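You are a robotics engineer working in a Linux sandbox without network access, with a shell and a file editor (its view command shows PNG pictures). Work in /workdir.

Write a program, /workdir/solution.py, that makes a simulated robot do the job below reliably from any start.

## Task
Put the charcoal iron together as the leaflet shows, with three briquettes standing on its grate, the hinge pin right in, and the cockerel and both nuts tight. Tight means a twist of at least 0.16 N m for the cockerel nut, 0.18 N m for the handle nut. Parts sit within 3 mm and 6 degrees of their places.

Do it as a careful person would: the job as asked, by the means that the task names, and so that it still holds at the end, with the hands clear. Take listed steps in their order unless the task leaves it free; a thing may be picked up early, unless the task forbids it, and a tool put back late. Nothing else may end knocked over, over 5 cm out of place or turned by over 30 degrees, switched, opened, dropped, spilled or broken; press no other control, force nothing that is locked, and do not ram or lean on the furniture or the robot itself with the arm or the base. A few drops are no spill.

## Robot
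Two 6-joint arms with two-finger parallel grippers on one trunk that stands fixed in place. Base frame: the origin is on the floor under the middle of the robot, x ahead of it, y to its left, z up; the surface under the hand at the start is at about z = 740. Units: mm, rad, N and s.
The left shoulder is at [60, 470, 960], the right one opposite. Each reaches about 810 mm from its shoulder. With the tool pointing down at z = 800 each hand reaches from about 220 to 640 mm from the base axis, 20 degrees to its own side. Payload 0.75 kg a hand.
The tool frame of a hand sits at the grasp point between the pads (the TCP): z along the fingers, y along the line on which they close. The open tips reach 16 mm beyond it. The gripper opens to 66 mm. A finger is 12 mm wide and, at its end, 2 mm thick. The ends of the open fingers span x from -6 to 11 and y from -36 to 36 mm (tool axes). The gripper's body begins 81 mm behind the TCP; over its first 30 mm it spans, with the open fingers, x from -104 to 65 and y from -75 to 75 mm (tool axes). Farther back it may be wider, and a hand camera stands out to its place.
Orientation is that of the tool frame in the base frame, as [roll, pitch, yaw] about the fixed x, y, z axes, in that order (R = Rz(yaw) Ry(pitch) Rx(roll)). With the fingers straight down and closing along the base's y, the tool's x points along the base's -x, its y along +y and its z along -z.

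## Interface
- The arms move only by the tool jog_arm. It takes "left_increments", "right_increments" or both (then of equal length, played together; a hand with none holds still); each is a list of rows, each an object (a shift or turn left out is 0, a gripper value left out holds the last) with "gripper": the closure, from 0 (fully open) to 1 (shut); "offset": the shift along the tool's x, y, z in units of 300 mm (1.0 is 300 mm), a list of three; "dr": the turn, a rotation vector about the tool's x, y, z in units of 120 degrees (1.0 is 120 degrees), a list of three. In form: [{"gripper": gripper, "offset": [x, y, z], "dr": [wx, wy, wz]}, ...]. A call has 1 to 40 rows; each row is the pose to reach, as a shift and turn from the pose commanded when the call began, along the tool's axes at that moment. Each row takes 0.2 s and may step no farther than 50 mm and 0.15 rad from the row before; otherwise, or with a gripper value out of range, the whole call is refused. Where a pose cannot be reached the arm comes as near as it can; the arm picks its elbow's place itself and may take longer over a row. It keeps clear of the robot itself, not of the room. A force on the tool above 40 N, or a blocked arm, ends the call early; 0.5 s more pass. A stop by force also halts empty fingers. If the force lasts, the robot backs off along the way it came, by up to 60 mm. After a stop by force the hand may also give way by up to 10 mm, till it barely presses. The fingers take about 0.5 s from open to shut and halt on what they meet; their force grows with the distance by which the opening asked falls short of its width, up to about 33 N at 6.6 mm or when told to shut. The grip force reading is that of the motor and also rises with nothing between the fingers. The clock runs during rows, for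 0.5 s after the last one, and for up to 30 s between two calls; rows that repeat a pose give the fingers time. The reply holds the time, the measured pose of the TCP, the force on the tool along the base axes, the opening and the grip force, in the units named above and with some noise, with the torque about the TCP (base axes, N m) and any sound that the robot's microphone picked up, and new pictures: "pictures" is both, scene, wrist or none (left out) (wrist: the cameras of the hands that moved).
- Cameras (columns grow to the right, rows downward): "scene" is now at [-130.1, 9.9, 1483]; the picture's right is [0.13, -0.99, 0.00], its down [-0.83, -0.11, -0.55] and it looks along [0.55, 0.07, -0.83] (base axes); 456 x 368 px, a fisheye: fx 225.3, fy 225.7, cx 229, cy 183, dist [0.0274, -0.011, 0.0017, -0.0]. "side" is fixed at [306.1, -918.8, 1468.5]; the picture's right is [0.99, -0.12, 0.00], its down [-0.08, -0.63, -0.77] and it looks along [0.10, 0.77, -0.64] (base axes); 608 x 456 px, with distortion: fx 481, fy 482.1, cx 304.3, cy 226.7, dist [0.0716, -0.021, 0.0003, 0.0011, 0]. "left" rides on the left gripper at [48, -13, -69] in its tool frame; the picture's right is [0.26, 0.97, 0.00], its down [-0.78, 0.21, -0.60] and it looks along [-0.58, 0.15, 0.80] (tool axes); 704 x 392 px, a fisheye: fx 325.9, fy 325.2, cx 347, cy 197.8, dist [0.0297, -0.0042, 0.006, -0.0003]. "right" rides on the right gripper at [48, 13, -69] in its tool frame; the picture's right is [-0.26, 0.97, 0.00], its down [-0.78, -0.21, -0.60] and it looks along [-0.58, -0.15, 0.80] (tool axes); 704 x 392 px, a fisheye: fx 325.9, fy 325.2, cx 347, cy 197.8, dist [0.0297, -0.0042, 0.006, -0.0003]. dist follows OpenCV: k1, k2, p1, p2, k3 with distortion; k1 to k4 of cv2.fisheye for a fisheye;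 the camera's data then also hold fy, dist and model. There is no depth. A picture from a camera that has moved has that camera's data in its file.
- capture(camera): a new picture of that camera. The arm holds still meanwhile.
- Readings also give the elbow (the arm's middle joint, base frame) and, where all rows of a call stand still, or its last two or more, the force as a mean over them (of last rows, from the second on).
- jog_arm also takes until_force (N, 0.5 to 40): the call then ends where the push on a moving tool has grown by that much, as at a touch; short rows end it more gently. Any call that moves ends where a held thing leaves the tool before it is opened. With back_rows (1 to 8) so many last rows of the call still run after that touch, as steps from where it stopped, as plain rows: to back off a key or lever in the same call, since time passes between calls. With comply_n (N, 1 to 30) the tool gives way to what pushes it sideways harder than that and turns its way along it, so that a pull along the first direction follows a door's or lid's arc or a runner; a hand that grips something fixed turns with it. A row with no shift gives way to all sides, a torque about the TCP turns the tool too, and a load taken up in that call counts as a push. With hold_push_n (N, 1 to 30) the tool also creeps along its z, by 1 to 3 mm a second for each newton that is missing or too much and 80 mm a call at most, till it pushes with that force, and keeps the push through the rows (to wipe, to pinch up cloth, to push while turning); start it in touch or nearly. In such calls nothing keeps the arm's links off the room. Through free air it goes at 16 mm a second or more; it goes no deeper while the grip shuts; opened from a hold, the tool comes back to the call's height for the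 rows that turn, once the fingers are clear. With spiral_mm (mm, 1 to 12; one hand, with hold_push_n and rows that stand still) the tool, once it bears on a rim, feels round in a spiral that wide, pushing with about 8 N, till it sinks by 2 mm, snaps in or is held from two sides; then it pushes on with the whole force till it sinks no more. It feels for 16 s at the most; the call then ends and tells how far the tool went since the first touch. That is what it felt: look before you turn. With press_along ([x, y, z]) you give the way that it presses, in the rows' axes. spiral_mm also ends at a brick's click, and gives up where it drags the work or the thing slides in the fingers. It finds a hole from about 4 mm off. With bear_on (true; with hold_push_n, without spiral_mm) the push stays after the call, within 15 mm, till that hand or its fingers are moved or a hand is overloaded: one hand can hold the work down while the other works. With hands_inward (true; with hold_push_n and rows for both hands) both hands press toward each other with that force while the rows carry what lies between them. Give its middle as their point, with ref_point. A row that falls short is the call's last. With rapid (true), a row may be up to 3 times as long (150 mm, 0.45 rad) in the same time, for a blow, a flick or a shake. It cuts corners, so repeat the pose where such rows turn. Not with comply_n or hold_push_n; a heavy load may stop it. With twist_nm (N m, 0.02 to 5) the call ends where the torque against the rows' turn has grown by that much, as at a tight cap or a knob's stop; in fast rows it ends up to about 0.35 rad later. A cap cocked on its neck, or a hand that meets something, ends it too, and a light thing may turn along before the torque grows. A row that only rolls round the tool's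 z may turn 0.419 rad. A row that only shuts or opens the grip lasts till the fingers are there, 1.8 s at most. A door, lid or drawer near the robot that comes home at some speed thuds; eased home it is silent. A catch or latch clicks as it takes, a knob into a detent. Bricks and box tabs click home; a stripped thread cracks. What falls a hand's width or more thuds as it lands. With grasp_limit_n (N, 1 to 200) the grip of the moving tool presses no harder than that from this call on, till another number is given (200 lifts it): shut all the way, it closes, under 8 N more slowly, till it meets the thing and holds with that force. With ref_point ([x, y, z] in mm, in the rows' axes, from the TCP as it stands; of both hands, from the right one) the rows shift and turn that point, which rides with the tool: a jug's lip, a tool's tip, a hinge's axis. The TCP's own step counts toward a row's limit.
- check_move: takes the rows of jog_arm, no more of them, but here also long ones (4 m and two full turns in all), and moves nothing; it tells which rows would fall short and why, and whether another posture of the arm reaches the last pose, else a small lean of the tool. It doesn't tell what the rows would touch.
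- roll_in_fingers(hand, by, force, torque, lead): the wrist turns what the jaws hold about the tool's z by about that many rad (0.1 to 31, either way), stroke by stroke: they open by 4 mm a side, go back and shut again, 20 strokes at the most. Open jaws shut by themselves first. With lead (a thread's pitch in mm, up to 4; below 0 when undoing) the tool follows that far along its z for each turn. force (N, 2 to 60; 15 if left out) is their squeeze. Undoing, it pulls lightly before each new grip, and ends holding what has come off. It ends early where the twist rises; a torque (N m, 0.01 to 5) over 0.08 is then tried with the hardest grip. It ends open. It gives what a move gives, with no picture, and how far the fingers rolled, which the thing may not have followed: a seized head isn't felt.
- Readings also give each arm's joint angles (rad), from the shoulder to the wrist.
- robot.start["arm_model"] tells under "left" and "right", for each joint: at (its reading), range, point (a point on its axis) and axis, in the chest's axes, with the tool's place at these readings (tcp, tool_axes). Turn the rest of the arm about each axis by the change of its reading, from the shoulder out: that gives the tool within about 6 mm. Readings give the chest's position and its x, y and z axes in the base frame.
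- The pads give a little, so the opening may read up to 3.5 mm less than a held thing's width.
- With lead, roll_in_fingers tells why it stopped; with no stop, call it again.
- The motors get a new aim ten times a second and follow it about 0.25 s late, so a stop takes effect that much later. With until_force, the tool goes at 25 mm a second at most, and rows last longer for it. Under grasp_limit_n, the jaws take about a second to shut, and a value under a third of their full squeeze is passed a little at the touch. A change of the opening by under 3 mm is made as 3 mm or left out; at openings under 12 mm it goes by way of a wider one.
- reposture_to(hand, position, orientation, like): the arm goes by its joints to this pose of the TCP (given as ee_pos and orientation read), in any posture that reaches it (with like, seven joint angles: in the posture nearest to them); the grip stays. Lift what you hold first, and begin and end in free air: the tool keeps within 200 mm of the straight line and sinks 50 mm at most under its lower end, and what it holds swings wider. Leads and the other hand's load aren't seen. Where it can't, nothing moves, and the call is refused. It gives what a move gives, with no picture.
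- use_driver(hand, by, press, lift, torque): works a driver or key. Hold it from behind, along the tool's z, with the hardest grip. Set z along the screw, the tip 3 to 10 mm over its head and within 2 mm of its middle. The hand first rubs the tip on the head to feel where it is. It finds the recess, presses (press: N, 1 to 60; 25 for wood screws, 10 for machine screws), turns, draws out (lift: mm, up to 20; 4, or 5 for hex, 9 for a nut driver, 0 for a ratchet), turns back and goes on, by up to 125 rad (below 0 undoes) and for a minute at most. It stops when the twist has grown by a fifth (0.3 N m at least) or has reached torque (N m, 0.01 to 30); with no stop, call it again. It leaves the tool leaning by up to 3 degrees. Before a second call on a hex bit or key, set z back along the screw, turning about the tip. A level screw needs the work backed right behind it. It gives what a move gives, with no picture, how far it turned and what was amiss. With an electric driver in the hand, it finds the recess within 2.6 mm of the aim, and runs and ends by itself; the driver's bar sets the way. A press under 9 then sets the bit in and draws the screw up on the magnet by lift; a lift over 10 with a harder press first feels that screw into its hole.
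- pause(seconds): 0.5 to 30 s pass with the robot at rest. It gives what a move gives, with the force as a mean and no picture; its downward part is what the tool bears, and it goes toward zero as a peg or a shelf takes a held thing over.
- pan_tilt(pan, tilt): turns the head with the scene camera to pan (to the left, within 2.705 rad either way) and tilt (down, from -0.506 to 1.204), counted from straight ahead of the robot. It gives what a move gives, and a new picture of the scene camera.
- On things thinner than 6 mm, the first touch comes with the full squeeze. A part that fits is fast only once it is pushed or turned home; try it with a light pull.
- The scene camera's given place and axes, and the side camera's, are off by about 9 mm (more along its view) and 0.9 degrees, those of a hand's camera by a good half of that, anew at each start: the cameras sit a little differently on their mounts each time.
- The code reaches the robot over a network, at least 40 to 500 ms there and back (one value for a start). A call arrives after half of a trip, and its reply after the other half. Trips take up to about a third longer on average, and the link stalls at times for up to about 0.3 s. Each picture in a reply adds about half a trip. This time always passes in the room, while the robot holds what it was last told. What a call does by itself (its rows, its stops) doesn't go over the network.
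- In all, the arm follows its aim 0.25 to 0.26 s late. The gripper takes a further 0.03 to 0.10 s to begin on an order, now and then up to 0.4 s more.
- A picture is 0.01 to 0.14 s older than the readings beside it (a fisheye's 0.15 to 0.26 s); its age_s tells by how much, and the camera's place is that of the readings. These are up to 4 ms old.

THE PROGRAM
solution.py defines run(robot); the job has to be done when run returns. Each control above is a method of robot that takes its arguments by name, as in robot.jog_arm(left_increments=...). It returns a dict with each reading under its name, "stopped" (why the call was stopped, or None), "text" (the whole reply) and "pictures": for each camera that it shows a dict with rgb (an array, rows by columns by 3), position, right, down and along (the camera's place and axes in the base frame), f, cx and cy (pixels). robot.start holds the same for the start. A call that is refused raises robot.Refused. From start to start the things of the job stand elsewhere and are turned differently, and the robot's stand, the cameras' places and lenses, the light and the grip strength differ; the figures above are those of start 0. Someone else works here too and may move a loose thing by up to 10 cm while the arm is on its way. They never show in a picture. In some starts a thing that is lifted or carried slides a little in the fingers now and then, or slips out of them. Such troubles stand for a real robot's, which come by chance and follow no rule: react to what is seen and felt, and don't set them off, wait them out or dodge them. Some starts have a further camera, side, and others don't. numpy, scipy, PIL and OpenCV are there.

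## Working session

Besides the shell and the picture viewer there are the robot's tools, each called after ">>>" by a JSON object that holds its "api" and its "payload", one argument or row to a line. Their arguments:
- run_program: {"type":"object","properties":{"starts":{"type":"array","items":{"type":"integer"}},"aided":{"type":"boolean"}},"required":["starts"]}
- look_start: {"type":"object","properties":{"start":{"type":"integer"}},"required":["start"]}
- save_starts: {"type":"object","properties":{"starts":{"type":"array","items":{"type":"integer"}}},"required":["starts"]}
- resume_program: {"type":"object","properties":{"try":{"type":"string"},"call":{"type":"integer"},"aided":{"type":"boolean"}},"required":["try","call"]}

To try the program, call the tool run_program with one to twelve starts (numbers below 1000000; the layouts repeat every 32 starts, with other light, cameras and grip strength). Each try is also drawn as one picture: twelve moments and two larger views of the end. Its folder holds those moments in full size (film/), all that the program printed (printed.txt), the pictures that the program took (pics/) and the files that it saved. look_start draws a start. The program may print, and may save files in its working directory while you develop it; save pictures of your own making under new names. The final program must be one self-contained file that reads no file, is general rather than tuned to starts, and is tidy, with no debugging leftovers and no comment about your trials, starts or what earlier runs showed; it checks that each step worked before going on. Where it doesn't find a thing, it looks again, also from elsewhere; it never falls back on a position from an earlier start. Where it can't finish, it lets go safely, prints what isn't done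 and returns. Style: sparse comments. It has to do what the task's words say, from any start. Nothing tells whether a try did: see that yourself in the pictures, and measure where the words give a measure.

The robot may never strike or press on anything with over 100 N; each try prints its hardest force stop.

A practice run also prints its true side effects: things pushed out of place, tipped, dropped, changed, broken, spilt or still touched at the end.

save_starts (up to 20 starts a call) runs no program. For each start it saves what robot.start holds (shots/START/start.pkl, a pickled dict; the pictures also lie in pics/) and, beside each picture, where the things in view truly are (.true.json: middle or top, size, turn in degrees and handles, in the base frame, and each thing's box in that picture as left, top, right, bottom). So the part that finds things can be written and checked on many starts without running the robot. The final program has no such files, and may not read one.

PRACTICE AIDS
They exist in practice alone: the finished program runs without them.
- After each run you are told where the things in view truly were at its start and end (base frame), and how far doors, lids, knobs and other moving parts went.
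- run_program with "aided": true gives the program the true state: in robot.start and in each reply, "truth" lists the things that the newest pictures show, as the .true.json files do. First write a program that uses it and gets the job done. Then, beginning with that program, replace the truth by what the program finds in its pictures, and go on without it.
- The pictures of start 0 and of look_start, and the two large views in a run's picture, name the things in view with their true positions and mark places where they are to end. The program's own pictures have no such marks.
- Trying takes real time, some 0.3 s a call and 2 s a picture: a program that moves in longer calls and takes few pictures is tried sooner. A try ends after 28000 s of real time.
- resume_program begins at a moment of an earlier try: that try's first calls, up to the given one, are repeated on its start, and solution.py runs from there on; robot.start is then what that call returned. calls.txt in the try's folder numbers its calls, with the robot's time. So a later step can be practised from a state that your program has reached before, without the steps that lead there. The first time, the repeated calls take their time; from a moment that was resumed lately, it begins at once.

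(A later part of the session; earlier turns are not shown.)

```bash
cd /workdir; cat src/k_job.py
```

```text
# The assembly

class Fitting:
    """A part on its way to its seat, turned by one of the turns that leave it the same."""

    def __init__(self, step, thing, same, body, lid):
        self.step, self.thing, self.same, self.arm = step, thing, same, thing.parent
        self.landmark = lid or body
        self.base = body if step.kind in (PIN, COCKEREL) else self.landmark
        self.origin = shift(z=-RIM * (self.base is lid))
        self.tight = self.slipped = False
        self.pushes = 0

    @property
    def hold(self):
        return inv(self.thing.local) if self.thing.parent is self.arm else self.thing.grip.T

    def place(self, out):
        return self.origin @ self.step.pose(out) @ self.same

    def aim(self, out):
        return self.base.pose @ self.place(out) @ self.hold

    def wind(self, roll):
        """Turns a nut about its stud so that the wrist holds it with this roll."""
        self.same = turn(Z, self.arm.side * self.arm.solve(self.aim(0))[0][5] / DEG - roll) @ self.same

    @property
    def tip(self):
        return inv(self.same @ self.hold) @ self.step.tip

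    @property
    def way_out(self):
        return self.base.pose[:3, :3] @ self.step.way_out

    @property
    def out(self):
        """How far the part is from its seat."""
        return ((self.thing.pose - self.base.pose @ self.place(0)) @ inv(self.same) @ self.step.tip)[:3, 3] @ self.way_out


class Fitter(Hands):
    def sight(self, fit, only=True):
        """Looks at the iron and at what the hand holds, and tells how well the iron shows, from 0 to 1."""
        seen = self.inspect(fit.arm, fit.landmark, only=only)
        if only and fit.base is not fit.landmark:
            self.match(self.last_view, fit.base)
        return seen and self.last_view.seen[fit.landmark].score * self.last_view.seen[fit.landmark].share

    def peek(self, fit):
        """Looks at the iron from two sides, past the fingers and what they hold."""
        arm, seen = fit.arm, False
        moves = np.transpose(mesh(np.arange(-140, 141, 70), np.arange(-140, 141, 70), [25, 70]))
        posts = frame(moves) @ fit.aim(fit.step.entry + 25)
        free = (arm.solve(posts, arm.weight)[1] > 0.05) & (self.room(arm, posts, arm.gap, arm.held) > 15)
        worth = np.array([ok and self.visible(self.last_view, T, fit.landmark) for T, ok in zip(posts, free)])
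        worth = worth / (1 + norm(moves, axis=1) / 300)
        for _ in range(2):
            best = worth.argmax()
            if worth[best] > 60:
                self.travel(arm, posts[best])
                seen |= self.sight(fit, False) > 0
            worth *= norm((moves - moves[best])[:, :2], axis=1) > 130
        return seen

    def approach(self, fit):
        """Brings a held part to where it is about to mate."""
        arm, entry = fit.arm, fit.step.entry
        self.travel(arm, fit.aim(entry + 25))
        shown = self.sight(fit, False)
        hidden = shown < (0.25 if fit.landmark.kind is COVER or fit.step.kind is COVER else 0.11)
        if hidden:
            if not self.peek(fit) and not shown:
                self.lose(fit.base.root)
                raise Trouble("the iron is not where it was")
            self.go(arm, fit.aim(entry + 25), rest=3)
        for out in (13, 6.5):
            arm.tune()
            self.glide(arm, fit.aim(entry + out), 8, rest=3, pictures="wrist" if out < 10 or not hidden else "none")
            if not hidden:
                self.sight(fit)
            elif out < 10:
                self.inspect(arm, only=True)
        arm.tune()
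        self.glide(arm, fit.aim(entry + 2), 4)
        TRACE(self, 'approach', arm, arm.miss(fit.tip))

    def feel(self, fit, out, radius):
        """Circles under a light push, so that the part finds its way in."""
        a = np.linspace(0, 6 * np.pi, 22)[1:]
        r = radius * np.interp(a, np.pi * np.array([0, 4, 5.4, 6]), [0.25, 1, 1, 0])
        u = unit(np.cross(fit.way_out, fit.base.pose[:3, 0]))
        circles = np.outer(r * np.cos(a), u) + np.outer(r * np.sin(a), np.cross(u, fit.way_out))
        fit.arm.play(fit.arm.solve(frame(circles) @ fit.aim(out))[0], rest=2)
        self.require_free(fit.arm)

    def slide(self, fit, start, end):
        """Pushes a held part along its way, and tells how far from its seat it has got."""
        for out in np.linspace(start, end, int(np.ceil((start - end) / fit.step.stride)) + 1):
            self.glide(fit.arm, fit.aim(out), 4 if out == start else 0.3 * fit.step.stride + 1)
            TRACE(self, 'slide', fit.arm, out, fit.arm.miss(fit.tip), fit.out - out)
            for radius in (2, 3.5):
                if fit.out > out + 3:
                    self.feel(fit, max(out, fit.out - 5), radius)
                    TRACE(self, 'felt', fit.arm, out, fit.arm.miss(fit.tip), fit.out - out)
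            if fit.out > out + 6 or (fit.out > out + 3 and out == start):
                break
        return fit.out

    def withdraw(self, fit, why):
        self.glide(fit.arm, fit.aim(fit.step.entry + 15), 8)
        raise Trouble(f"the {fit.step.kind.name} {why}")

    def push_home(self, fit, start):
        arm, step = fit.arm, fit.step
        out = self.slide(fit, start, step.drop or 4)
        if out < 8 and not step.drop:
            out = self.bear(arm, fit.aim(0), fit.tip, fit.way_out, (1, 3.5, 6, 8.5)[:3 if step.kind is PIN else 4])
        if out > step.drop + 3.5:
            self.withdraw(fit, f"stuck {out:.0f} mm from its seat")
        fit.slipped = arm.emptied
        self.let_go(arm, fit.thing.grip.release, fit.way_out)
        self.attach(fit)
        self.rise(arm, 22 + step.entry * step.way_out[2])

    def attach(self, fit):
        """From here on the part counts as lying in its seat, in the grip that it was last held in."""
        kind, T = fit.step.kind, fit.same @ fit.hold @ inv(fit.thing.grip.T)
        fit.same = turn(Z, heading(T[:, 0])) if kind in STROKES else min(kind.same, key=lambda S: norm((S - T)[:3, :3]))
        fit.arm.held = None
        self.put(fit.thing, fit.base, fit.place(0), (1, 1, 0.3), (0.2, 0.2, 0.7))

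    def start_thread(self, fit):
        """Sets a nut on its stud, gives it a first turn, and tries with a light pull whether the thread has caught."""
        arm, entry = fit.arm, fit.step.entry
        if self.slide(fit, entry - 4, entry - 4) > entry - 1.5:
            self.withdraw(fit, "did not go on its stud")
        self.bear(arm, fit.aim(entry - 4), fit.tip, Z, np.arange(2, entry, 2.5))
        arm.roll(2 * WIND, 8, twist_nm=TWIST)
        cocked, out = arm.halted, fit.out
        fit.wind(arm.wrist)
        self.glide(arm, fit.aim(out + 4.5), 3)
        TRACE(self, 'pulled', arm, cocked, out, fit.out - out)
        if cocked or fit.out > out + 2.2:
            arm.roll(-WIND - arm.wrist, 8)
            fit.wind(arm.wrist)
            self.withdraw(fit, "did not catch on its thread")
        self.glide(arm, fit.aim(out - 1), 3)

    def tighten(self, fit):
        """Turns a held nut stroke by stroke, briskly till it touches and then slowly till it is tight."""
        arm, thing = fit.arm, fit.thing
        (sweep, lift), opening, touching = STROKES[thing.kind], round(thing.grip.width) + 8, False
        self.attach(fit)
        for _ in range(int(360 / sweep * fit.step.entry)):
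            arm.grip(opening)
            if lift or not arm.in_step:
                self.rise(arm, lift, rest=0, pictures="none")
            if arm.wrist - sweep > -WIND - 20:
                arm.roll(-sweep, rest=0)
            fit.wind(arm.wrist)
            self.glide(arm, fit.aim(1.5), 10, rest=1)
            self.close(arm, thing.kind, thing.grip)
            arm.roll(np.clip(WIND - arm.wrist, 0, sweep), 8 if touching else 21, twist_nm=TWIST if touching else 0.12)
            TRACE(self, 'stroke', arm, arm.wrist, arm.miss(), str(arm.reply[arm.name + '_ft_torque']), arm.halted, touching)
            fit.wind(arm.wrist)
            thing.local, resisted = fit.place(0), "torque grew" in (arm.reply["stopped"] or "")
            fit.tight, touching = touching and resisted, touching or resisted
            if fit.tight or (arm.halted and not resisted):
                break
        arm.grip(opening)
        self.rise(arm, 20 + lift)

    def gauge(self, fit, limit):
        """How far from its seat a part is seen to be, from several sides if that seems too far; None if it is unseen."""
        arm, thing, views, out = fit.arm, fit.thing, [], None

        def suppose(out):
            self.put(thing, fit.base, frame(out * fit.step.way_out) @ fit.place(0), 1 + 2 * abs(fit.way_out), 1.5)
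            seen = self.match(views[-1], thing, use=False)
            return seen.good * seen.score * seen.count / (seen.count + 30) - 0.04 * (out > 0)

        while len(views) < 3 and (out is None or out > limit):
            if views:
                posts = list(islice(self.outlooks(arm, thing.centre, 170, views, 40), 25))
                self.travel(arm, max(posts, key=lambda T: self.visible(views[-1], T, thing), default=arm.pose), OPEN)
            views.append(self.snap(arm))
            self.spot(views[-1], fit.landmark)
            suppose(max(np.arange(0, fit.step.entry + 5, 6), key=suppose))
            seen = self.match(views[-1], thing)
            TRACE(self, 'look', views[-1], [thing], seen)
            TRACE(self, 'seated', thing, untwist(fit.origin @ inv(fit.place(0) @ inv(fit.step.seat @ fit.same)) @ thing.local @ inv(fit.place(0))) * [0, 0, 0, 1, 1, 1] + np.r_[((thing.local - fit.place(0)) @ inv(fit.same) @ fit.step.tip)[:3, 3], 0, 0, 0], seen)
            if seen.good:
                out = fit.out
        return out

    def confirm(self, fit):
        """Tells whether a part that was let go is home. If not, it is taken again and pushed or turned on."""
        step, thing = fit.step, fit.thing
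        limit = 1.5 if step.kind is PIN else step.drop + 2.5
        out = self.gauge(fit, limit)
        if out is None and fit.slipped:
            self.lose(thing)
            raise Trouble(f"the {step.kind.name} slipped out")
        home = out is None or out < limit + 2.5 * fit.pushes
        if home and (fit.tight or step.kind not in STROKES):
            self.attach(fit)
            self.match(self.last_view, thing)
            return True
        fit.pushes += 1
        self.grasp(thing, fit.arm, thing.grip, np.eye(4))
        if step.kind in STROKES:
            self.tighten(fit)
        else:
            self.push_home(fit, max(fit.out - 5, step.drop or 4))
        return False


class Job(Fitter):
    def __init__(self, robot):
        super().__init__(robot)
        self.surveyed, self.placed, self.bench = False, False, None
        self.fitted, self.pending, self.examined, self.awkward = [], None, [], []
        self.setbacks = Trouble, robot.Refused

    def body(self):
        body = self.need(BODY)
        for thing in self.fitted:
            if thing.parent not in self.things:
                thing.parent = body
        return body

    def goal(self, kind, body_pose):
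        return body_pose @ next(step for step in STEPS[len(self.fitted):] if step.kind is kind).seat

    def clear_away(self, thing, body_pose):
        """Sets a thing down where it is out of the way."""
        for _ in range(6):
            chain = self.plan(thing, self.goal(thing.kind, body_pose))
            TRACE(self, 'plan', thing, chain)
            if chain is None:
                raise Trouble(f"the {thing.kind.name} cannot be moved aside")
            if thing.parent is None:
                self.take(thing, chain[0])
            else:
                self.set_down(thing, chain[1])
                if len(chain) == 2:
                    return

    def place_body(self):
        """Takes one step toward having the body where both arms can work on it; true once it is there."""
        for arm in self.arms:
            if arm.held:
                self.clear_away(arm.held, self.body().pose)
        body = self.body()
        if self.bench is None:
            self.bench = self.bench_costs(STEPS[max(len(self.fitted), COVER_STEP + 1):])
            if not self.lidded():
                later = np.minimum(self.bench, 2 + minimum_filter(self.bench, (7, 19, 1), mode="nearest"))
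                self.bench = later + self.bench_costs(STEPS[len(self.fitted):COVER_STEP + 1])
        moves = self.plan_drags(body.pose, self.bench + spoilt(self.awkward), {key for key, n in self.failures.items() if n > 1.2})
        TRACE(self, 'drags', body, moves)
        end = moves[-1].path[-1] if moves else body.pose
        self.reserved = [carry(T, BODY.shape.corners * [1.1, 1.3, 1]) for move in moves for T in move.path]
        self.reserved.append(carry(end, ELBOW_ROOM))
        crowds = [[t for i, t in enumerate(self.loose_things()) if move.crowd >> i & 1] for move in moves]
        movable = next((t for crowd in crowds for t in crowd if self.plan(t, self.goal(t.kind, end))), None)
        if movable:
            self.clear_away(movable, end)
        elif moves and crowds[0]:
            self.stuck += crowds[0]
        else:
            self.stuck = []
            for move in moves[:1]:
                self.drag(body, move)
        return not moves

    def make_way(self, step, thing):
        """Does something about a part that no way leads from to its seat."""
        body = self.body()
        goal = body.pose @ step.seat
        others = [t for t in self.loose_things() if t is not thing]
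        for link in self.plan(thing, goal, body.pose @ step.way @ inv(goal), others) or ():
            for other in others:
                if link.gaps[other] < 1.5:
                    self.reserved.append(carry(other.pose, other.shape.corners))
                    return self.clear_away(other, body.pose)
        if thing.kind in (SHIELD, HANDLE) and not self.within_reach(thing):
            return self.rake(thing)
        if step.number <= SHIELD_STEP and thing in self.examined:
            self.awkward.append(body.pose)
            self.placed, self.bench = False, None
        self.examined.append(thing)
        self.margin = -1
        self.examine(thing)
        raise Trouble(f"no way was found to bring the {step.kind.name} to its seat")

    def advance(self, step):
        """Takes one step toward having a part in its seat."""
        thing, body = self.need(step.kind), self.body()
        goal = body.pose @ step.seat
        way = body.pose @ step.way @ inv(goal)
        chain = self.plan(thing, goal, way)
        TRACE(self, 'plan', thing, chain)
        if chain is None and thing.parent:
            self.clear_away(thing, body.pose)
        elif chain is None:
            self.make_way(step, thing)
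        elif thing.parent is None:
            self.take(thing, chain[0])
        elif len(chain) > 2:
            self.set_down(thing, chain[1])
        else:
            self.fit(Fitting(step, thing, chain[1].same, body, self.lidded()))

    def fit(self, fit):
        if fit.step.kind in STROKES:
            fit.wind(-WIND)
            self.approach(fit)
            self.start_thread(fit)
            self.pending = fit
            self.tighten(fit)
        else:
            self.approach(fit)
            self.pending = fit
            self.push_home(fit, fit.step.entry - 5)

    def act(self):
        """Does the next thing that there is to do."""
        if not self.surveyed:
            self.first_survey()
            self.surveyed = True
        elif self.pending:
            if self.confirm(self.pending):
                self.fitted.append(self.pending.thing)
                self.pending, self.margin = None, MARGIN
                if self.fitted[-1].kind is COVER:
                    self.placed, self.bench = False, None
        elif not self.placed:
            self.placed = self.place_body()
        else:
            self.advance(STEPS[len(self.fitted)])

    def recover(self):
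        for arm in self.arms:
            if arm.emptied:
                self.lose(arm.held)
                arm.grip(20)
        if self.pending and self.pending.thing.parent is not self.pending.base:
            self.pending = None

    def work(self):
        """Tells whether all steps were done; each gets a limited number of actions and second tries."""
        actions, troubles = Counter(), Counter()
        while (done := len(self.fitted)) < len(STEPS) and actions[done] < 45 and troubles[done] < 8:
            TRACE(self, 'step')
            actions[done] += 1
            try:
                self.act()
            except self.setbacks as trouble:
                print("Trying again:", trouble)
                troubles[done] += 1
                self.recover()
        return done == len(STEPS)

    def retire(self):
        """Puts down whatever is still held, and takes the hands away."""
        for arm in self.arms:
            for _ in range(3):
                with suppress(*self.setbacks):
                    self.recover()
                    if arm.held:
                        self.clear_away(arm.held, self.body().pose)
                    self.park(arm)


def run(robot):
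    job = Job(robot)
    finished = job.work()
    job.retire()
    if finished:
        print("The iron is put together.")
    else:
        print("Not done:", ", ".join(step.kind.name for step in STEPS[len(job.fitted):]))
```

```bash
cd /workdir; cat src/a_geom.py src/c_parts.py src/g_kinds.py
```

```text
"""Assembles the charcoal iron with two arms, guided by the cameras on the hands.

The parts' edges are fitted in the pictures, and one Kalman filter follows the parts' poses together with
the errors of the arms' joints and camera mounts. Lengths are in mm, poses are 4 x 4 matrices.
"""
import copy
from collections import Counter
from contextlib import suppress
from functools import lru_cache
from itertools import islice
from types import SimpleNamespace

import cv2
import numpy as np
from scipy.ndimage import minimum_filter, uniform_filter
from scipy.spatial import ConvexHull
from scipy.spatial.transform import Rotation

DEG = np.pi / 180
X, Y, Z = np.eye(3)
TABLE = 740.0
norm = np.linalg.norm


class Trouble(Exception):
    """A step did not work."""


# Geometry

def unit(v):
    return v / (norm(v, axis=-1, keepdims=True) + 1e-12)


def frame(p=(0, 0, 0), R=None):
    T = np.zeros(np.shape(p)[:-1] + (4, 4)) + np.eye(4)
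    T[..., :3, 3] = p
    if R is not None:
        T[..., :3, :3] = R
    return T


def shift(x=0.0, y=0.0, z=0.0):
    return frame(np.stack(np.broadcast_arrays(x, y, z), -1))


def skew(v):
    return np.array([[0, -v[2], v[1]], [v[2], 0, -v[0]], [-v[1], v[0], 0]])


def turn(axis, degrees):
    a = np.asarray(degrees)[..., None, None] * DEG
    K = skew(axis)
    return frame(np.zeros(a.shape[:-2] + (3,)), np.eye(3) + np.sin(a) * K + (1 - np.cos(a)) * (K @ K))


def twist(v):
    return frame(v[..., :3], Rotation.from_rotvec(v[..., 3:]).as_matrix())


def untwist(T):
    return np.concatenate([T[..., :3, 3], Rotation.from_matrix(T[..., :3, :3]).as_rotvec()], -1)


def inv(T):
    R = np.swapaxes(T[..., :3, :3], -1, -2)
    return frame(-(R @ T[..., :3, 3:])[..., 0], R)


def carry(T, P):
    P = np.asarray(P)
    return P @ np.swapaxes(T[..., :3, :3], -1, -2) + (T[..., None, :3, 3] if P.ndim > 1 else T[..., :3, 3])


def adjoint(T):
    R = T[:3, :3]
    return np.block([[R, skew(T[:3, 3]) @ R], [np.zeros((3, 3)), R]])


def heading(v):
    return np.arctan2(v[..., 1], v[..., 0]) / DEG


def wrap(degrees):
    return (degrees + 180) % 360 - 180


def angle(a, b):
    return np.arccos(np.clip((unit(a) * unit(b)).sum(-1), -1, 1)) / DEG


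def blend(A, B, t):
    return A @ twist(untwist(inv(A) @ B) * np.asarray(t)[..., None])


def spread(mm, degrees):
    return np.diag(np.r_[np.broadcast_to(mm, 3), np.broadcast_to(degrees, 3) * DEG] ** 2)


def mesh(*ranges):
    return [a.ravel() for a in np.meshgrid(*ranges, indexing="ij")]


# The parts. The iron's frame has its origin under the rear wall, x toward the nose and z up.

IRON, STEEL, BRASS, RED, WOOD, BARE, BORE = range(7)
STATIONS = np.array([0, 24.8, 63.7, 104.2, 134.7, 164.7, 195.3, 220])
WIDTHS = np.array([43.8, 49.8, 53.7, 52.8, 47.7, 36.7, 19.3, 1.3])
SOLE, FLOOR, RIM, WALL, DECK, LID = 7.8, 11.8, 78.2, 4.0, 166.7, 2.8
BAYS = np.array([29.7, 77.6, 125.4])
HINGE_X, HINGE_Z, LUG = -12.9, 86.5, 41.7
FRONT_STUD, FRONT_TOP = 189.0, 92.4
STUDS, STUD_TOP = (30.0, 140.0), 102.3
SHORT, LONG = 20.0, 38.0
BIRD = np.array([
    (3.2, 14.8), (4.4, 20.4), (16.2, 29.6), (14.6, 37.2), (18.9, 36.2), (14.9, 44.9), (19.6, 43.0), (17.2, 49.0),
    (11.1, 51.2), (5.6, 45.5), (3.6, 36.7), (-1.4, 33.6), (-7.0, 37.5), (-9.1, 44.1), (-10.0, 52.9), (-15.2, 53.8),
    (-19.1, 51.8), (-18.4, 48.0), (-22.4, 45.6), (-17.7, 44.1), (-17.6, 40.9), (-15.7, 39.1), (-15.8, 30.5),
    (-12.3, 23.3), (-5.7, 18.9), (-4.7, 13.9)])
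BOTH = (-1, 1)


def half_width(x):
    return np.interp(x, STATIONS, WIDTHS)


def mirrored(x, w):
    return np.r_[np.c_[x, -np.array(w)], np.c_[x, w][::-1]]


def wall_piece(a, b, side, z, **options):
    u, v = half_width([a, b])
    outline = np.array([(a, u - WALL), (b, v - WALL), (b, v), (a, u)]) * [1, side]
    return prism(outline[::side], z, RIM, IRON, **options)


def body_shape():
    def top(middle):
        return middle[:, 2] > RIM - 1

    outline = mirrored(STATIONS, WIDTHS)
    nose = np.r_[DECK, STATIONS[6:]]
    pieces = [prism(outline, SOLE, RIM - 5, IRON, solid=False, drawn=lambda middle: middle[:, 2] < RIM - 12),
              prism(outline, 0, SOLE, STEEL, drawn=False),
              prism(mirrored(nose, half_width(nose)), SOLE, RIM, IRON, drawn=top),
              box((0, WALL), (-WIDTHS[0], WIDTHS[0]), (SOLE, RIM), IRON, drawn=top),
              lathe([(2.8, RIM), (2.8, FRONT_TOP)], STEEL, 12, FRONT_STUD),
              box((-7.2, 0), (-17, 17), (9.5, 16.5), IRON),
              mark(circle(11, 16, 34.5), 0, IRON).moved(turn(Y, -90))]
    notches = 21 + 20.96 * np.arange(7)
    for s in BOTH:
        pieces += [box((-21.6, 0), (s * 34.2, s * LUG), (65, 95), IRON),
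                   box((-7.2, 0), (s * 17, s * 26), (9.5, 46.4), IRON)]
        pieces += [mark(circle(3.65, 12, HINGE_X, s * HINGE_Z), y, IRON).moved(turn(X, 90 * s)) for y in (-34.2, LUG)]
        pieces += [wall_piece(a, b, s, SOLE, drawn=False) for a, b in zip(STATIONS, np.r_[STATIONS[1:5], DECK])]
        pieces += [wall_piece(a, b, s, RIM - 5, solid=False, drawn=top)
                   for a, b in zip(np.r_[WALL, notches + 6], np.r_[notches - 6, DECK])]
    return Shape(pieces)


def lid_shape():
    return Shape([prism(mirrored(STATIONS, WIDTHS), 0, LID, IRON),
                  box((-21, 0), (-32.8, 32.8), (0, 15.5), IRON),
                  box((65.8, 107.7), (-7.7, 7.7), (LID, 16.5), IRON),
                  mark(circle(4.4, 12, FRONT_STUD + 0.3), LID, IRON),
                  *(lathe([(2.8, LID), (2.8, STUD_TOP)], STEEL, 12, x) for x in STUDS),
                  *(mark(circle(3.5, 12, -13.1, s * 7.8), 32.8, IRON).moved(turn(X, 90 * s)) for s in BOTH)])


def grate_shape():
    outline = mirrored([0.7, 19.1, 58.4, 99, 129.7, 160], [39, 44.1, 48.2, 47.3, 42.1, 29.6])
    slots = np.add.outer(BAYS, [-11.9, 0, 11.9]).ravel()
    return Shape([prism(outline, 5.9, 9.5, IRON), prism(outline * [0.9, 0.8] + [8, 0], 0, 5.9, IRON, drawn=False),
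                  *(box((x - 1.8, x + 1.8), (-12.6, 12.6), (9.5, top), IRON)
                    for x, top in ((5.2, 15.3), (53.4, 56), (101.7, 56), (149.9, 15.3))),
                  *(box((3.5, 151.5), (s * 22.1, s * 23.8), (9.5, 13.3), IRON) for s in BOTH),
                  *(mark(mirrored([x - 2.6, x + 2.6], [19.3, 19.3]), 9.5, IRON) for x in slots)])


def briquette_shape():
    return Shape([lathe([(19, 0), (19, 44)], IRON, 6), mark(circle(4.5, 12), 44, IRON)])


def shutter_shape():
    return Shape([prism(mirrored([0, 2.6, 46], [18.2, 20.8, 20.8]), 0, 2.6, BRASS),
                  box((34.3, 45.6), (-8.8, 8.8), (2.6, 12.5), BRASS)])


def pin_shape():
    return Shape([lathe([(6, 0), (8, 2), (8, 16)], BRASS), lathe([(2.45, 16), (2.45, 99), (1.2, 104)], STEEL, 12)])


def cockerel_shape():
    lobes = [0, 1, 24, 25], [1, 2, 11, 22, 23, 24], [2, 3, 5, 7, 8, 9, 10, 11], [11, 12, 13, 21, 22], \
        [13, 14, 15, 16, 17, 19, 21]
    bird = [prism(BIRD, -3.5, 3.5, BRASS, solid=False)] + [prism(BIRD[i], -3.5, 3.5, BRASS, drawn=False) for i in lobes]
    return Shape([*(piece.moved(turn(X, 90)) for piece in bird),
                  lathe([(12.5, 0), (12.5, 4.4), (10.8, 9.5), (6.8, 14.9)], BRASS),
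                  mark(circle(4), 0, BRASS).moved(turn(X, 180))])


def sleeve_shape(length):
    return Shape([lathe([(8.1, 0), (8.1, length)], STEEL), mark(circle(3.45), length, STEEL),
                  mark(circle(3.45), 0, STEEL).moved(turn(X, 180))])


def shield_shape():
    a = np.linspace(0, np.pi / 2, 6)
    corner = np.c_[55.7 + 18.3 * np.cos(a), 8.7 + 18.3 * np.sin(a)]
    half = np.r_[corner, corner[::-1] * [-1, 1]]
    return Shape([prism(np.r_[half, -half], 0, 2, BRASS), *(mark(circle(3.6, 12, s * 55), 2, BRASS) for s in BOTH)])


def handle_shape():
    grip = lathe([(11.6 - 2.2 * u * u, 39.5 * u) for u in np.linspace(-1, 1, 7)], RED)
    return Shape([grip.moved(shift(z=11.5) @ turn(Y, 90)),
                  *(box((s * 39.5, s * 72), (-11.5, 11.5), (0, 23), RED) for s in BOTH),
                  *(mark(circle(4.4, 12, s * 55.4), 23, RED) for s in BOTH)])


def nut_shape():
    return Shape([lathe([(7.7, 0), (7.7, 5.8)], BRASS), lathe([(12.95, 5.8), (12.95, 13.4), (11.95, 14.8)], BRASS),
                  mark(circle(3), 14.8, BRASS)])


def board_shape():
    return Shape([box((-80, 80), (-125, 125), (0, 8), WOOD), box((15.5, 73.5), (10.2, 30.2), (8, 23.7), WOOD),
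                  box((65.8, 76.6), (-79, -61.2), (8, 16.1), WOOD),
                  *(lathe([(2.7, 8), (2.7, 17.3)], WOOD, 8, -55, y) for y in range(-100, 101, 50))])


def stand_shape():
    return Shape([box((-50, 50), (-35, 35), (0, 6), WOOD), *(box((s * 26, s * 34), (-35, 35), (6, 18), WOOD) for s in BOTH)])


def leaflet_shape():
    side = [(0, 0), (200, 0), (129, 265), (122, 268), (-3, 3)]
    return Shape([prism(side, -207, 207, STEEL, drawn=False).moved(turn(X, 90))])


@lru_cache(None)
def finger_shape(gap):
    side = np.array([(8.4, 16), (19.7, -39.5), (26.8, -46.7), (28.8, -52.9), (28.4, -59.6), (26.8, -65.4),
                     (24, -81), (-26, -81), (-20.6, -39.5), (-1.5, 16)])
    inner = gap / 2 + 0.09 * (16 - side[:, 1])
    outer = gap / 2 + np.where(side[:, 1] > 0, 1.9, 25.3 + 0.32 * (-39.5 - side[:, 1]))
    pieces = []
    for s in BOTH:
        rings = np.array([np.c_[side[:, 0], s * y, side[:, 1]] for y in (inner, outer)])[::s]
        pieces += [Piece(rings, IRON, solid=False, drawn=lambda middle: middle[:, 2] > -64),
                   Piece(rings[:, [0, 1, 8, 9]], IRON, drawn=False), Piece(rings[:, 1:9], IRON, drawn=False)]
    return Shape(pieces)


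@lru_cache(None)
def palm_shape(side):
    bracket = prism([(-106, -150), (-26, -160), (-26, -81), (-50, -81), (-106, -92)], -24, 24, IRON).moved(turn(X, 90))
    return Shape([box((-26, 26), (-76, 76), (-125, -81), IRON), box((-35, 35), (-35, 35), (-215, -125), IRON), bracket,
                  box((36, 64), (0, side * 26), (-92, -60), IRON)])


PLATFORM = Shape([box((-400, 182), (-640, 640), (TABLE, 835), IRON),
                  *(lathe([(80, 835), (80, 1000)], IRON, 12, 60, s * 470) for s in BOTH)])


# How the parts lie and how they are held

class Grip:
    """The tool's pose T in a part's frame. Only a final grip suits the assembly; the others serve to move the part."""

    def __init__(self, T, width, final=True, cost=0.0, pads=PAD):
        self.T, self.width, self.final, self.cost, self.pads = T, width, final, cost, pads
        self.opening, self.release = min(round(width) + 10, OPEN), round(width) + 5


def pinch(point, width, pitches, depths=(10,), across=0, final=None, flips=(0, 180), axial=False, cost=0.0):
    """Grips that close along a part's y axis, turned by across, and are pitched about that line.

    The point lies so deep in the fingers, whose tips are at 16. The pitches in final suit the assembly.
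    """
    pads = [shift(0 if axial else 3.4, 0, depth) for depth in depths]
    return [Grip(frame(point) @ turn(Z, across) @ turn(Y, pitch) @ DOWN @ turn(Z, flip) @ inv(P), width,
                 final is None or pitch in final, cost + 0.15 * (P[2, 3] - depths[0]), P)
            for pitch in pitches for flip in flips for P in pads]


def spins(step, over=False):
    return [turn(X, flip) @ turn(Z, yaw) for flip in (0, 180)[:1 + over] for yaw in range(0, 360, step)]


def wall_grips():
    leans = range(-45, 46, 15)
    grips = [pinch((WALL / 2, 0, RIM - 9), WALL, leans, (7,), 90)]
    for s in BOTH:
        grips.append(pinch((-12, s * 38, 87), 7.5, leans, (7,), cost=0.2))
        for x in (31.5, 73.5, 115.5, 149):
            slope = heading(np.array([2, half_width(x + 1) - half_width(x - 1)]))
            grips.append(pinch((x, s * (half_width(x) - WALL / 2), RIM - 9), WALL, leans, (7,), s * slope))
    return grips


def sleeve_kind(name, length):
    return Kind(name, sleeve_shape(length), STEEL, [(UPRIGHT, 1), (turn(X, 90), 180)], 2, spins(15, True),
                [pinch((0, 0, length - 9), 16.2, (0, 15, 30, 45), final=(0, 15)),
                 pinch((0, 0, length - 9), 16.2, (45, 60, 90), (13,), final=())])


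UPRIGHT = np.eye(4)
LEANS = (0, -15, 15, -30, 30, -42, 42)
BODY = Kind("body", body_shape(), IRON, [(UPRIGHT, 360)], grips=wall_grips())
COVER = Kind("lid", lid_shape(), IRON, [(UPRIGHT, 360)], grips=[pinch((72.5, 0, 12), 17.8, [0], [12], flips=[180])], weight=0.6)
LUMP = Grip(shift(z=RIM) @ COVER.grips[0].T, COVER.grips[0].width, pads=COVER.grips[0].pads)
GRATE = Kind("grate", grate_shape(), IRON, [(UPRIGHT, 360)], grips=[
    pinch((77.5, 0, 46), 51.9, LEANS, (6,), 90), pinch((101.7, 0, 46), 25.2, LEANS, (6,), final=(), cost=1.5)], weight=0.35)
BRIQUETTE = Kind("briquette", briquette_shape(), IRON, [(UPRIGHT, 60), (turn(X, 90), 180)], 3, spins(60, True), [
    pinch((0, 0, 36), 32.9, (0, 15, 30, 45), (8,)), pinch((0, 0, 30), 38, (45, 90), (7,), 90, final=(), cost=1)], 15)
SHUTTER = Kind("shutter", shutter_shape(), BRASS, [(UPRIGHT, 360)], grips=[
    pinch((40, 0, 8.7), 17.6, (25, 35, 45), (12.8,)), pinch((40, 0, 8.7), 17.6, (0, -20, -40), (12.8,), final=()),
    pinch((40, 0, 9.3), 11.3, (0, -25, 25, -45, 45), (12.8,), 90, final=(), cost=0.5),
    pinch((40, 0, 9.3), 20.4, (-46, -38, 38, 46), (12.8,), 45, final=(), cost=2),
    pinch((40, 0, 9.3), 20.4, (-46, -38, 38, 46), (12.8,), -45, final=(), cost=2),
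    pinch((23, 0, 1.3), 41.6, (0,), (15.2,), final=(), cost=2)])
PIN = Kind("hinge pin", pin_shape(), BRASS, [(turn(Y, 90), 360)], 1, spins(15), [
    pinch((0, 0, 4.5), 16, [90], (10.5, 12), flips=[180]), pinch((0, 0, 7), 16, (105, 120), (10.5, 12), flips=[180]),
    pinch((0, 0, 7.5), 16, (60, 90, 120), (10.5, 12), final=())])
COCKEREL = Kind("cockerel", cockerel_shape(), BRASS, [(UPRIGHT, 360), (turn(X, 100), 360), (turn(X, -100), 360)], grips=[
    pinch((0, 0, 33), 7, (0,), (12,), axial=True), pinch((0, 0, 30), 7, (-25, 25), final=()),
    pinch((1.3, 0, 33), 35.5, (-130, -100, -75, -60, -52, 52, 60, 75, 100, 130), (12, 14), 90, final=()),
    pinch((0, 0, 4), 25, (-125, -100, -75, 75, 100, 125), (11,), 90, final=(), cost=2)])
SHORT_SLEEVE, LONG_SLEEVE = sleeve_kind("short sleeve", SHORT), sleeve_kind("long sleeve", LONG)
SHIELD = Kind("shield", shield_shape(), BRASS, [(shift(z=18), 180), (UPRIGHT, 180)], 1, spins(180, True), [
    pinch((0, 0, 1), 54, (0, 15, 30, 40), (11,)), pinch((0, 0, 1), 54, (0,), (15.3,), cost=0.6),
    *(pinch((x, 0, 1), 54, (0, -15, 15, -28, 28, -40, 40), (12,), cost=-x / 12) for x in (-12, -24))])
HANDLE = Kind("handle", handle_shape(), RED, [(UPRIGHT, 180)], 1, spins(180, True), [
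    pinch((0, 0, 11.5), 23.2, (0, 15, 30, 42), (8, 10), final=(0, 15, 30)),
    pinch((-58, 0, 11.5), 23, (0, 25, -25, -40, -50), (8,), final=(), cost=1)])
NUT = Kind("nut", nut_shape(), BRASS, [(UPRIGHT, 1)], 2, spins(15), [
    pinch((0, 0, 10), 25.9, (0,), (8.5,), flips=(0,), axial=True), pinch((0, 0, 10), 25.9, (15, 30, 42), final=())])
BOARD = Kind("board", board_shape(), WOOD, [(UPRIGHT, 360)])
STAND = Kind("stand", stand_shape(), WOOD, [(UPRIGHT, 180)])
LEAFLET = Kind("leaflet", leaflet_shape(), BARE, [])
FAMILIES = [[BODY, COVER, GRATE], [BOARD], [SHIELD], [BRIQUETTE], [HANDLE], [PIN, COCKEREL, SHUTTER, NUT],
            [SHORT_SLEEVE, LONG_SLEEVE]]
FIXED = (BOARD, STAND, LEAFLET)
DEBUG = False


class Step:
    """A step of the leaflet.

    The part begins to mate at entry mm from its seat along way_out, with its point tip, and is let go at drop mm.
    Each row of swerve is such a distance, a shift along the iron and a tilt across it. After each stride the hand checks
    that the part has followed.
    """

    def __init__(self, kind, seat, entry, way_out=Z, drop=0.0, tip=(0, 0, 0), swerve=((0, 0, 0),), stride=10):
        self.kind, self.seat, self.entry, self.way_out, self.drop, self.tip = kind, seat, entry, way_out, drop, frame(tip)
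        self.swerve, self.stride = np.transpose(swerve), stride
        self.way = np.array([self.pose(out) for out in np.linspace(drop, entry + 25, int(entry / 20) + 3)])

    @property
    def number(self):
        return STEPS.index(self)

    def pose(self, out):
        ahead, tilt = (np.interp(out, self.swerve[0], row) for row in self.swerve[1:])
        return frame(out * self.way_out + ahead * X) @ self.seat @ turn(Y, tilt)


def on_studs(kind, height, xs=STUDS, drop=0.0):
    return [Step(kind, shift(x, 0, RIM + height), STUD_TOP - height, drop=drop, stride=18 if len(xs) == 1 else 30) for x in xs]


STEPS = [Step(SHUTTER, shift(-0.4, 0, 16.5) @ turn(Y, -90), 30,
              swerve=[(5, 0, 0), (15, 1, 0), (25, 2.2, -3), (33, 2.2, -3), (42, -3, -3), (55, -9, -3)]),
         Step(GRATE, shift(5, 0, FLOOR), RIM - FLOOR - 5.9, tip=(80, 0, 6)),
         *(Step(BRIQUETTE, shift(5 + x, 0, FLOOR + 9.5) @ turn(Z, 30), 48, stride=20) for x in BAYS[::-1]),
         Step(COVER, shift(z=RIM), 17, tip=(85, 0, 0)),
         Step(PIN, shift(HINGE_X, -LUG - 16, HINGE_Z) @ turn(X, -90), 88, -Y, tip=(0, 0, 100)),
         Step(COCKEREL, shift(FRONT_STUD, 0, RIM + LID), FRONT_TOP - RIM - LID),
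         *on_studs(SHORT_SLEEVE, LID, drop=6), *on_studs(SHIELD, LID + SHORT, [np.mean(STUDS)], 10),
         *on_studs(LONG_SLEEVE, LID + SHORT + 2), *on_studs(HANDLE, LID + SHORT + 2 + LONG, [np.mean(STUDS)]),
         *on_studs(NUT, LID + SHORT + 2 + LONG + 23)]
COVER_STEP, SHIELD_STEP = map([step.kind for step in STEPS].index, (COVER, SHIELD))
ELBOW_ROOM = np.array([(-50, -170, 0), (30, -170, 0), (240, -50, 0), (240, 50, 0), (120, 80, 0), (-50, 70, 0)])
STROKES = {COCKEREL: (180, 28), NUT: (296, 0)}  # degrees a stroke, and how far the hand lifts to turn back
WIND = 148  # the wrist's roll at the end of a stroke
TWIST = 0.24  # N m
```

```bash
cd /workdir; cat src/f_world.py
```

```text
# What is known of the things on the table

CELL = 3.0
GRID = np.stack(np.meshgrid(np.arange(201, 840, CELL), np.arange(-780, 780, CELL), TABLE), -1)[:, :, 0]


def cell_of(P):
    return (P[..., :2] - GRID[0, 0, :2]) / CELL


class Kind:
    """A sort of part: how it looks, how it can lie, which turns leave it the same, and how it can be held."""

    def __init__(self, name, shape, tone, rests, count=1, same=(), grips=(), squeeze=40, weight=0.0):
        self.name, self.shape, self.tone, self.count = name, shape, tone, count
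        self.squeeze, self.weight = squeeze, weight
        self.middle = frame(shape.centre)
        self.same = np.array([self.middle @ S @ inv(self.middle) for S in same] or [np.eye(4)])
        self.grips = [g for group in grips for g in group]
        self.rests = []
        coloured = shape.edges[shape.tone == tone, :2].reshape(-1, 3)
        for R, period in rests:
            T = frame(R=R[:3, :3]) @ frame(-(coloured.min(0) + coloured.max(0)) / 2)
            self.rests.append((shift(z=R[2, 3] - carry(T, shape.corners)[:, 2].min()) @ T, period))


class Thing:
    """A part at a pose in the frame of its parent, which is an arm, another thing or, as None, the robot."""

    def __init__(self, kind, local, slot):
        self.kind, self.shape, self.local, self.slot = kind, kind.shape, local, slot
        self.parent, self.grip, self.misses = None, None, 0

    @property
    def pose(self):
        return self.local if self.parent is None else self.parent.pose @ self.local

    @property
    def centre(self):
        return carry(self.pose, self.shape.centre)

    @property
    def root(self):
        return self.parent.root if isinstance(self.parent, Thing) else self

    def doubt(self, mm, degrees):
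        """A covariance in the thing's frame, given about its centre in the robot's axes or, if held, about the pads."""
        A = adjoint(inv(self.local) @ PAD if isinstance(self.parent, Arm) else inv(self.pose) @ frame(self.centre))
        return A @ spread(mm, degrees) @ A.T


class World:
    def __init__(self, robot):
        self.arms = Arm(robot, "left", 0), Arm(robot, "right", 12)
        self.things, self.tints = [], {}
        self.inland = np.full(GRID.shape[:2], 255, np.uint8)
        self.bounds = np.array([(0, -570, TABLE + 150), (690, 570, 2000)])
        self.P = np.zeros((24 + 6 * 24,) * 2)
        for arm in self.arms:
            self.P[arm.slot, arm.slot] = np.diag((np.array([1, 1, 1, 3, 3, 3]) * DEG) ** 2)
            self.P[arm.mount_slot, arm.mount_slot] = spread((3, 3, 5.5), 0.3)

    def all(self, kind):
        return [t for t in self.things if t.kind is kind]

    def add(self, kind, pose, mm, degrees):
        taken = {t.slot.start for t in self.things}
        first = next(i for i in range(24, len(self.P), 6) if i not in taken)
        thing = Thing(kind, pose, slice(first, first + 6))
        self.things.append(thing)
        self.put(thing, None, pose, mm, degrees)
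        return thing

    def put(self, thing, parent, local, mm, degrees):
        thing.parent, thing.local = parent, local
        self.P[thing.slot] = self.P[:, thing.slot] = 0
        self.loosen(thing, mm, degrees)

    def loosen(self, thing, mm, degrees):
        self.P[thing.slot, thing.slot] += thing.doubt(mm, degrees)

    def hand_over(self, thing, parent):
        """Ties a thing to another parent where it is."""
        J, local = self.jacobian(thing), thing.pose
        if parent is not None:
            local = inv(parent.pose) @ local
            J = J - adjoint(inv(local)) @ self.jacobian(parent)
        A = np.eye(len(self.P))
        A[thing.slot] = J
        self.P = A @ self.P @ A.T
        thing.parent, thing.local = parent, local

    def jacobian(self, item, read=None):
        J = np.zeros((6, len(self.P)))
        if isinstance(item, Arm):
            J[:, item.slot] = item.jacobian((item.read if read is None else read) + item.offsets)
        elif item is not None:
            J = adjoint(inv(item.local)) @ self.jacobian(item.parent)
            J[:, item.slot] += np.eye(6)
        return J

    def correct(self, J, error, noise):
        gain = np.linalg.solve(J @ self.P @ J.T + noise, J @ self.P).T
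        x = gain @ error
        self.P = self.P - gain @ (J @ self.P)
        self.P = (self.P + self.P.T) / 2
        for arm in self.arms:
            arm.offsets, arm.mount = arm.offsets + x[arm.slot], arm.mount @ twist(x[arm.mount_slot])
        for thing in self.things:
            thing.local = thing.local @ twist(x[thing.slot])

    def remember(self):
        return self.P.copy(), [(a, a.offsets, a.mount) for a in self.arms], [(t, t.local) for t in self.things]

    def restore(self, memory):
        self.P, self.things = memory[0].copy(), [t for t, _ in memory[2]]
        for arm, offsets, mount in memory[1]:
            arm.offsets, arm.mount = offsets, mount
        for thing, local in memory[2]:
            thing.local = local

    # Seeing

    def camera(self, view):
        return forward(view.arm.side, view.read + view.arm.offsets) @ view.arm.mount

    def open_view(self, arm):
        """Prepares the newest picture of a hand, in which its own fingers tell where the camera sits."""
        view = View(arm.reply["pictures"][arm.name], self.tints.get(arm.name))
        self.tints[arm.name] = view.tint
        view.arm, view.read, view.seen = arm, arm.read, {}
        view.fingers = finger_shape(round(max(arm.gap, 0), 1))
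        if arm.held is None and arm.gap > 60:
            J = np.zeros((6, len(self.P)))
            J[:, arm.mount_slot] = -adjoint(arm.mount)
            fit = view.seek(view.fingers, inv(arm.mount), J @ self.P @ J.T + spread(0.3, 0.05), pitch=8)
            if fit.score > 0.4 and fit.doubt < 25:
                self.correct(J, fit.error, fit.noise + spread(0.2, 0.3))
        view.whole = copy.copy(view)
        view.free = view.free * ~view.covered([(view.fingers, inv(arm.mount))], 0.9)
        return view

    def match(self, view, thing, mm=0.8, degrees=0.8, use=True):
        """Fits a thing in a picture, and learns from the fit if it is a good one."""
        back = inv(self.camera(view))
        T = back @ thing.pose
        others = [(t.shape, back @ t.pose) for t in self.things if t is not thing]
        others = [(s, U) for s, U in others if overlap(s, U, thing.shape, T)]
        lens = view
        if thing.parent is view.arm:
            lens, others = view.whole, others + [(view.fingers, inv(view.arm.mount))]
        J = adjoint(inv(view.arm.mount)) @ self.jacobian(view.arm, view.read)
        J[:, view.arm.mount_slot] += np.eye(6)
        J = self.jacobian(thing) - adjoint(inv(T)) @ J
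        S = J @ self.P @ J.T
        fit = lens.seek(thing.shape, T, S + thing.doubt(mm, degrees), others)
        loose = np.sqrt(np.trace(S[:3, :3])) > 12
        fit.good = fit.score > 0.33 + 0.1 * loose and fit.share > 0.15 + 0.3 * loose and fit.count > 25 and fit.doubt < 20
        if fit.good and use:
            sight = thing.shape.centre - inv(T)[:3, 3]
            noise = fit.noise + thing.doubt(0.15 + 0.0005 * norm(sight), 0.1 + 6 / thing.shape.radius)
            noise[:3, :3] += np.outer(sight, sight) * (0.001 + 0.14 / thing.shape.radius) ** 2
            if fit.error @ np.linalg.solve(S + noise, fit.error) > 25:
                self.loosen(thing, 2 * mm, 2 * degrees)
            self.correct(J, fit.error, noise)
            view.seen[thing] = fit
        return fit

    def ground(self, kind, xy):
        """The height of what a thing at xy lies on, and whether it surely lies flat there."""
        for board in self.all(BOARD) if kind.shape.radius < 80 else ():
            beyond = (abs(carry(inv(board.pose), np.r_[xy, TABLE])[:2]) - [80, 125]).max()
            if beyond < kind.shape.radius:
                return TABLE + 8 * (beyond < 0), False
        return TABLE, kind not in (PIN, SHIELD, COCKEREL)

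    def mask_known(self, views):
        for view in views:
            back = inv(self.camera(view))
            known = [(t.shape, back @ t.pose) for t in self.things if t.kind is not BOARD]
            view.unexplained = view.free * ~view.covered(known + [(PLATFORM, back)], 3)

    def plan_of(self, views, tone, height):
        """A map of the table: how well the pictures agree on a colour that no known thing explains."""
        like, weight = np.zeros(GRID.shape[:2]), np.full(GRID.shape[:2], 0.02)
        for view in views:
            Q = carry(inv(self.camera(view)), GRID + height * Z)
            uv = view.project(Q)
            w = view.shows(uv) * pick(view.unexplained, uv) * (300 / norm(Q, axis=2)) ** 3
            like += w * pick(view.like[tone], uv)
            weight += w
        return np.uint8(255 * like / weight)

    def map_room(self, views):
        """Finds the table's top and the leaflet that stands on it."""
        self.mask_known(views)
        bare, middle, options = self.plan_of(views, BARE, 0), shift(450), []
        for yaw in np.arange(-8, 8.1, 0.5):
            T = middle @ turn(Z, yaw) @ inv(middle)
            turned = np.pad(pick(bare, cell_of(carry(T, GRID))), ((1, 1), (0, 0)))
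            along, across = np.gradient(turned[130:390, :60].mean(0)), np.gradient(turned[:, 40:170].mean(1))[1:-1]
            edges = GRID[0, along.argmax(), 0], GRID[across.argmax(), 0, 1], GRID[across.argmin(), 0, 1]
            options.append((2 * along.max() + np.ptp(across), edges, T))
        _, (front, right, left), T = max(options, key=lambda option: option[0])
        x, y, _ = carry(inv(T), GRID).transpose(2, 0, 1)
        self.inland = np.uint8(np.clip(np.min([x - front, y - right, left - y], 0), 0, 255))
        self.bounds = np.array([(0, right - 20, TABLE), (900, left + 20, 2000)])
        if left > shoulder(-1)[1] + 160:
            self.arms[0].low = LOW
        paper = self.plan_of(views, STEEL, 2)
        x, y, yaw = mesh(np.arange(500, 820, 5), np.arange(-350, 351, 10), np.arange(-40, 41, 2))
        feet = shift(x, y, TABLE) @ turn(Z, yaw)
        along = np.outer(np.linspace(-195, 195, 14), Y)
        ends = np.outer([-222, 222] * 2, Y) + np.outer([10, 10, 25, 25], X)
        front, behind, beside = (pick(paper, cell_of(carry(feet, P))).mean(1) for P in (along - 6 * X, along + 6 * X, ends))
        score = behind - front - 0.2 * beside
        if score.max() > 0.25:
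            self.add(LEAFLET, feet[score.argmax()], 0, 0)

    def clues(self, views, tone, size):
        """Places on the table, likeliest first, where something of this colour is not yet accounted for."""
        height = 25 if tone == IRON else 13
        like = np.float32(self.plan_of(views, tone, height)) / 255
        like = np.where(self.inland > 9, like, cv2.blur(like * (self.inland > 9), (5, 5)))
        like = cv2.GaussianBlur(like, (0, 0), size / 4 / CELL) - cv2.GaussianBlur(like, (0, 0), size / CELL)
        if tone == STEEL:
            like += np.max([self.plan_of(views, BORE, z + board) for z in (SHORT, LONG) for board in (0, 8)], 0) / 255 \
                * (self.inland > 3)
        peaks = np.argwhere((like >= cv2.dilate(like, np.ones((int(size / CELL) | 1,) * 2))) & (like > 0.12))
        return [GRID[i] + height * Z for i in sorted(map(tuple, peaks), key=lambda i: -like[i])]

    def guesses(self, kinds, point, views):
        """Poses of these kinds near a point that suit the picture with the best look at it, best first."""
        def clearness(view):
            Q = carry(inv(self.camera(view)), point + np.c_[circle(0.7 * size, 12), np.zeros(12)])
            return view.shows(view.project(Q)).mean() ** 2 / norm(Q[0]) ** 2

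        size = max(kind.shape.radius for kind in kinds)
        found = []
        for view in sorted(views, key=clearness, reverse=True)[:2]:
            camera = self.camera(view)
            back = inv(camera)
            unsure = np.sqrt(np.trace(self.P[view.arm.slot, view.arm.slot]))
            for kind in kinds:
                radius = kind.shape.radius
                reach = view.f[0] * ((0.5 * radius + 6) / norm(point - camera[:3, 3]) + min(unsure, 0.06))
                best = []
                for rest, period in kind.rests:
                    for yaw in np.arange(0, period, 10 if radius > 50 else 15):
                        T = shift(*point[:2], self.ground(kind, point[:2])[0]) @ turn(Z, yaw) @ rest
                        best += [(*hit, T) for hit in view.scan(kind.shape, back @ T, reach, keep=1)]
                for score, U, T in sorted(best, key=lambda b: -b[0])[:3]:
                    centre = carry(T, kind.shape.centre)
                    ray = camera[:3, :3] @ carry(U, kind.shape.centre)
                    moved = camera[:3, 3] + ray * (centre[2] - camera[2, 3]) / ray[2] - centre
                    found.append((score, kind, frame(moved) @ T, view))
        return sorted([f for f in found if f[0] > 0.3], key=lambda f: -f[0])

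    def try_guess(self, kind, pose, first, views):
        """Adds a thing on trial and rates how well all the pictures bear it out."""
        flat = self.ground(kind, carry(pose, kind.shape.centre)[:2])[1]
        thing = self.add(kind, pose, (1, 1, 0.3 if flat else 3), (0.2, 0.2, 7) if flat else (4, 4, 8))
        camera = self.jacobian(first.arm, first.read)
        self.loosen(thing, (4 + np.sqrt(np.trace((camera @ self.P @ camera.T)[:3, :3]))) * np.array([1, 1, 0]), 0)
        fits = [self.match(first, thing)]
        thing.rating = 0.0
        if fits[0].good:
            rest = sorted(views, key=lambda v: (v.arm is not first.arm, norm(self.camera(v)[:3, 3] - thing.centre)))
            fits += [self.match(v, thing) for v in rest if v is not first]
            weights = np.array([f.count * f.share for f in fits])
            thing.rating = weights @ [f.score for f in fits] / (weights.sum() + 0.35 * kind.shape.radius)
        return thing

    def discover(self, kinds, views, patience=1):
        """Looks in the pictures for those of these kinds that are still missing."""
        def missing():
            return [kind for kind in kinds if len(self.all(kind)) < kind.count]

        def taken(point):
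            return any(t.shape.depth(carry(inv(t.pose), [point - 12 * Z]))[0] < 6 for t in self.things if t.kind.tone == tone)

        if not missing():
            return
        self.mask_known(views)
        tone, size = kinds[0].tone, min(np.ptp(kind.shape.corners, axis=0)[:2].min() for kind in missing())
        likely = []
        for point in self.clues(views, tone, size)[:patience * (4 + 3 * len(kinds))]:
            if not missing() or taken(point):
                continue
            before, trials = self.remember(), []
            for _, kind, pose, view in self.guesses(missing(), point, views)[:6]:
                trials.append((self.try_guess(kind, pose, view, views).rating, kind, pose, view, point))
                self.restore(before)
            best = max(trials, key=lambda trial: trial[0], default=[0])
            if DEBUG and trials: print('   ', point, best[1].name, round(best[0], 2))
            if best[0] > 0.6:
                self.try_guess(*best[1:4], views)
            elif best[0] > 0.42:
                likely.append(best)
        for _, kind, pose, view, point in sorted(likely, key=lambda trial: -trial[0]):
            before = self.remember()
            if kind in missing() and not taken(point) and self.try_guess(kind, pose, view, views).rating < 0.4:
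                self.restore(before)


def overlap(a, A, b, B):
    """Whether shape a at A can hide some of shape b at B from the origin."""
    p, q = carry(A, a.centre), carry(B, b.centre)
    wide = np.arcsin(min(a.radius / norm(p), 1)) + np.arcsin(min(b.radius / norm(q), 1))
    return norm(p) - a.radius < norm(q) + b.radius and (angle(p, q) * DEG < wide or norm(p) < a.radius)
```

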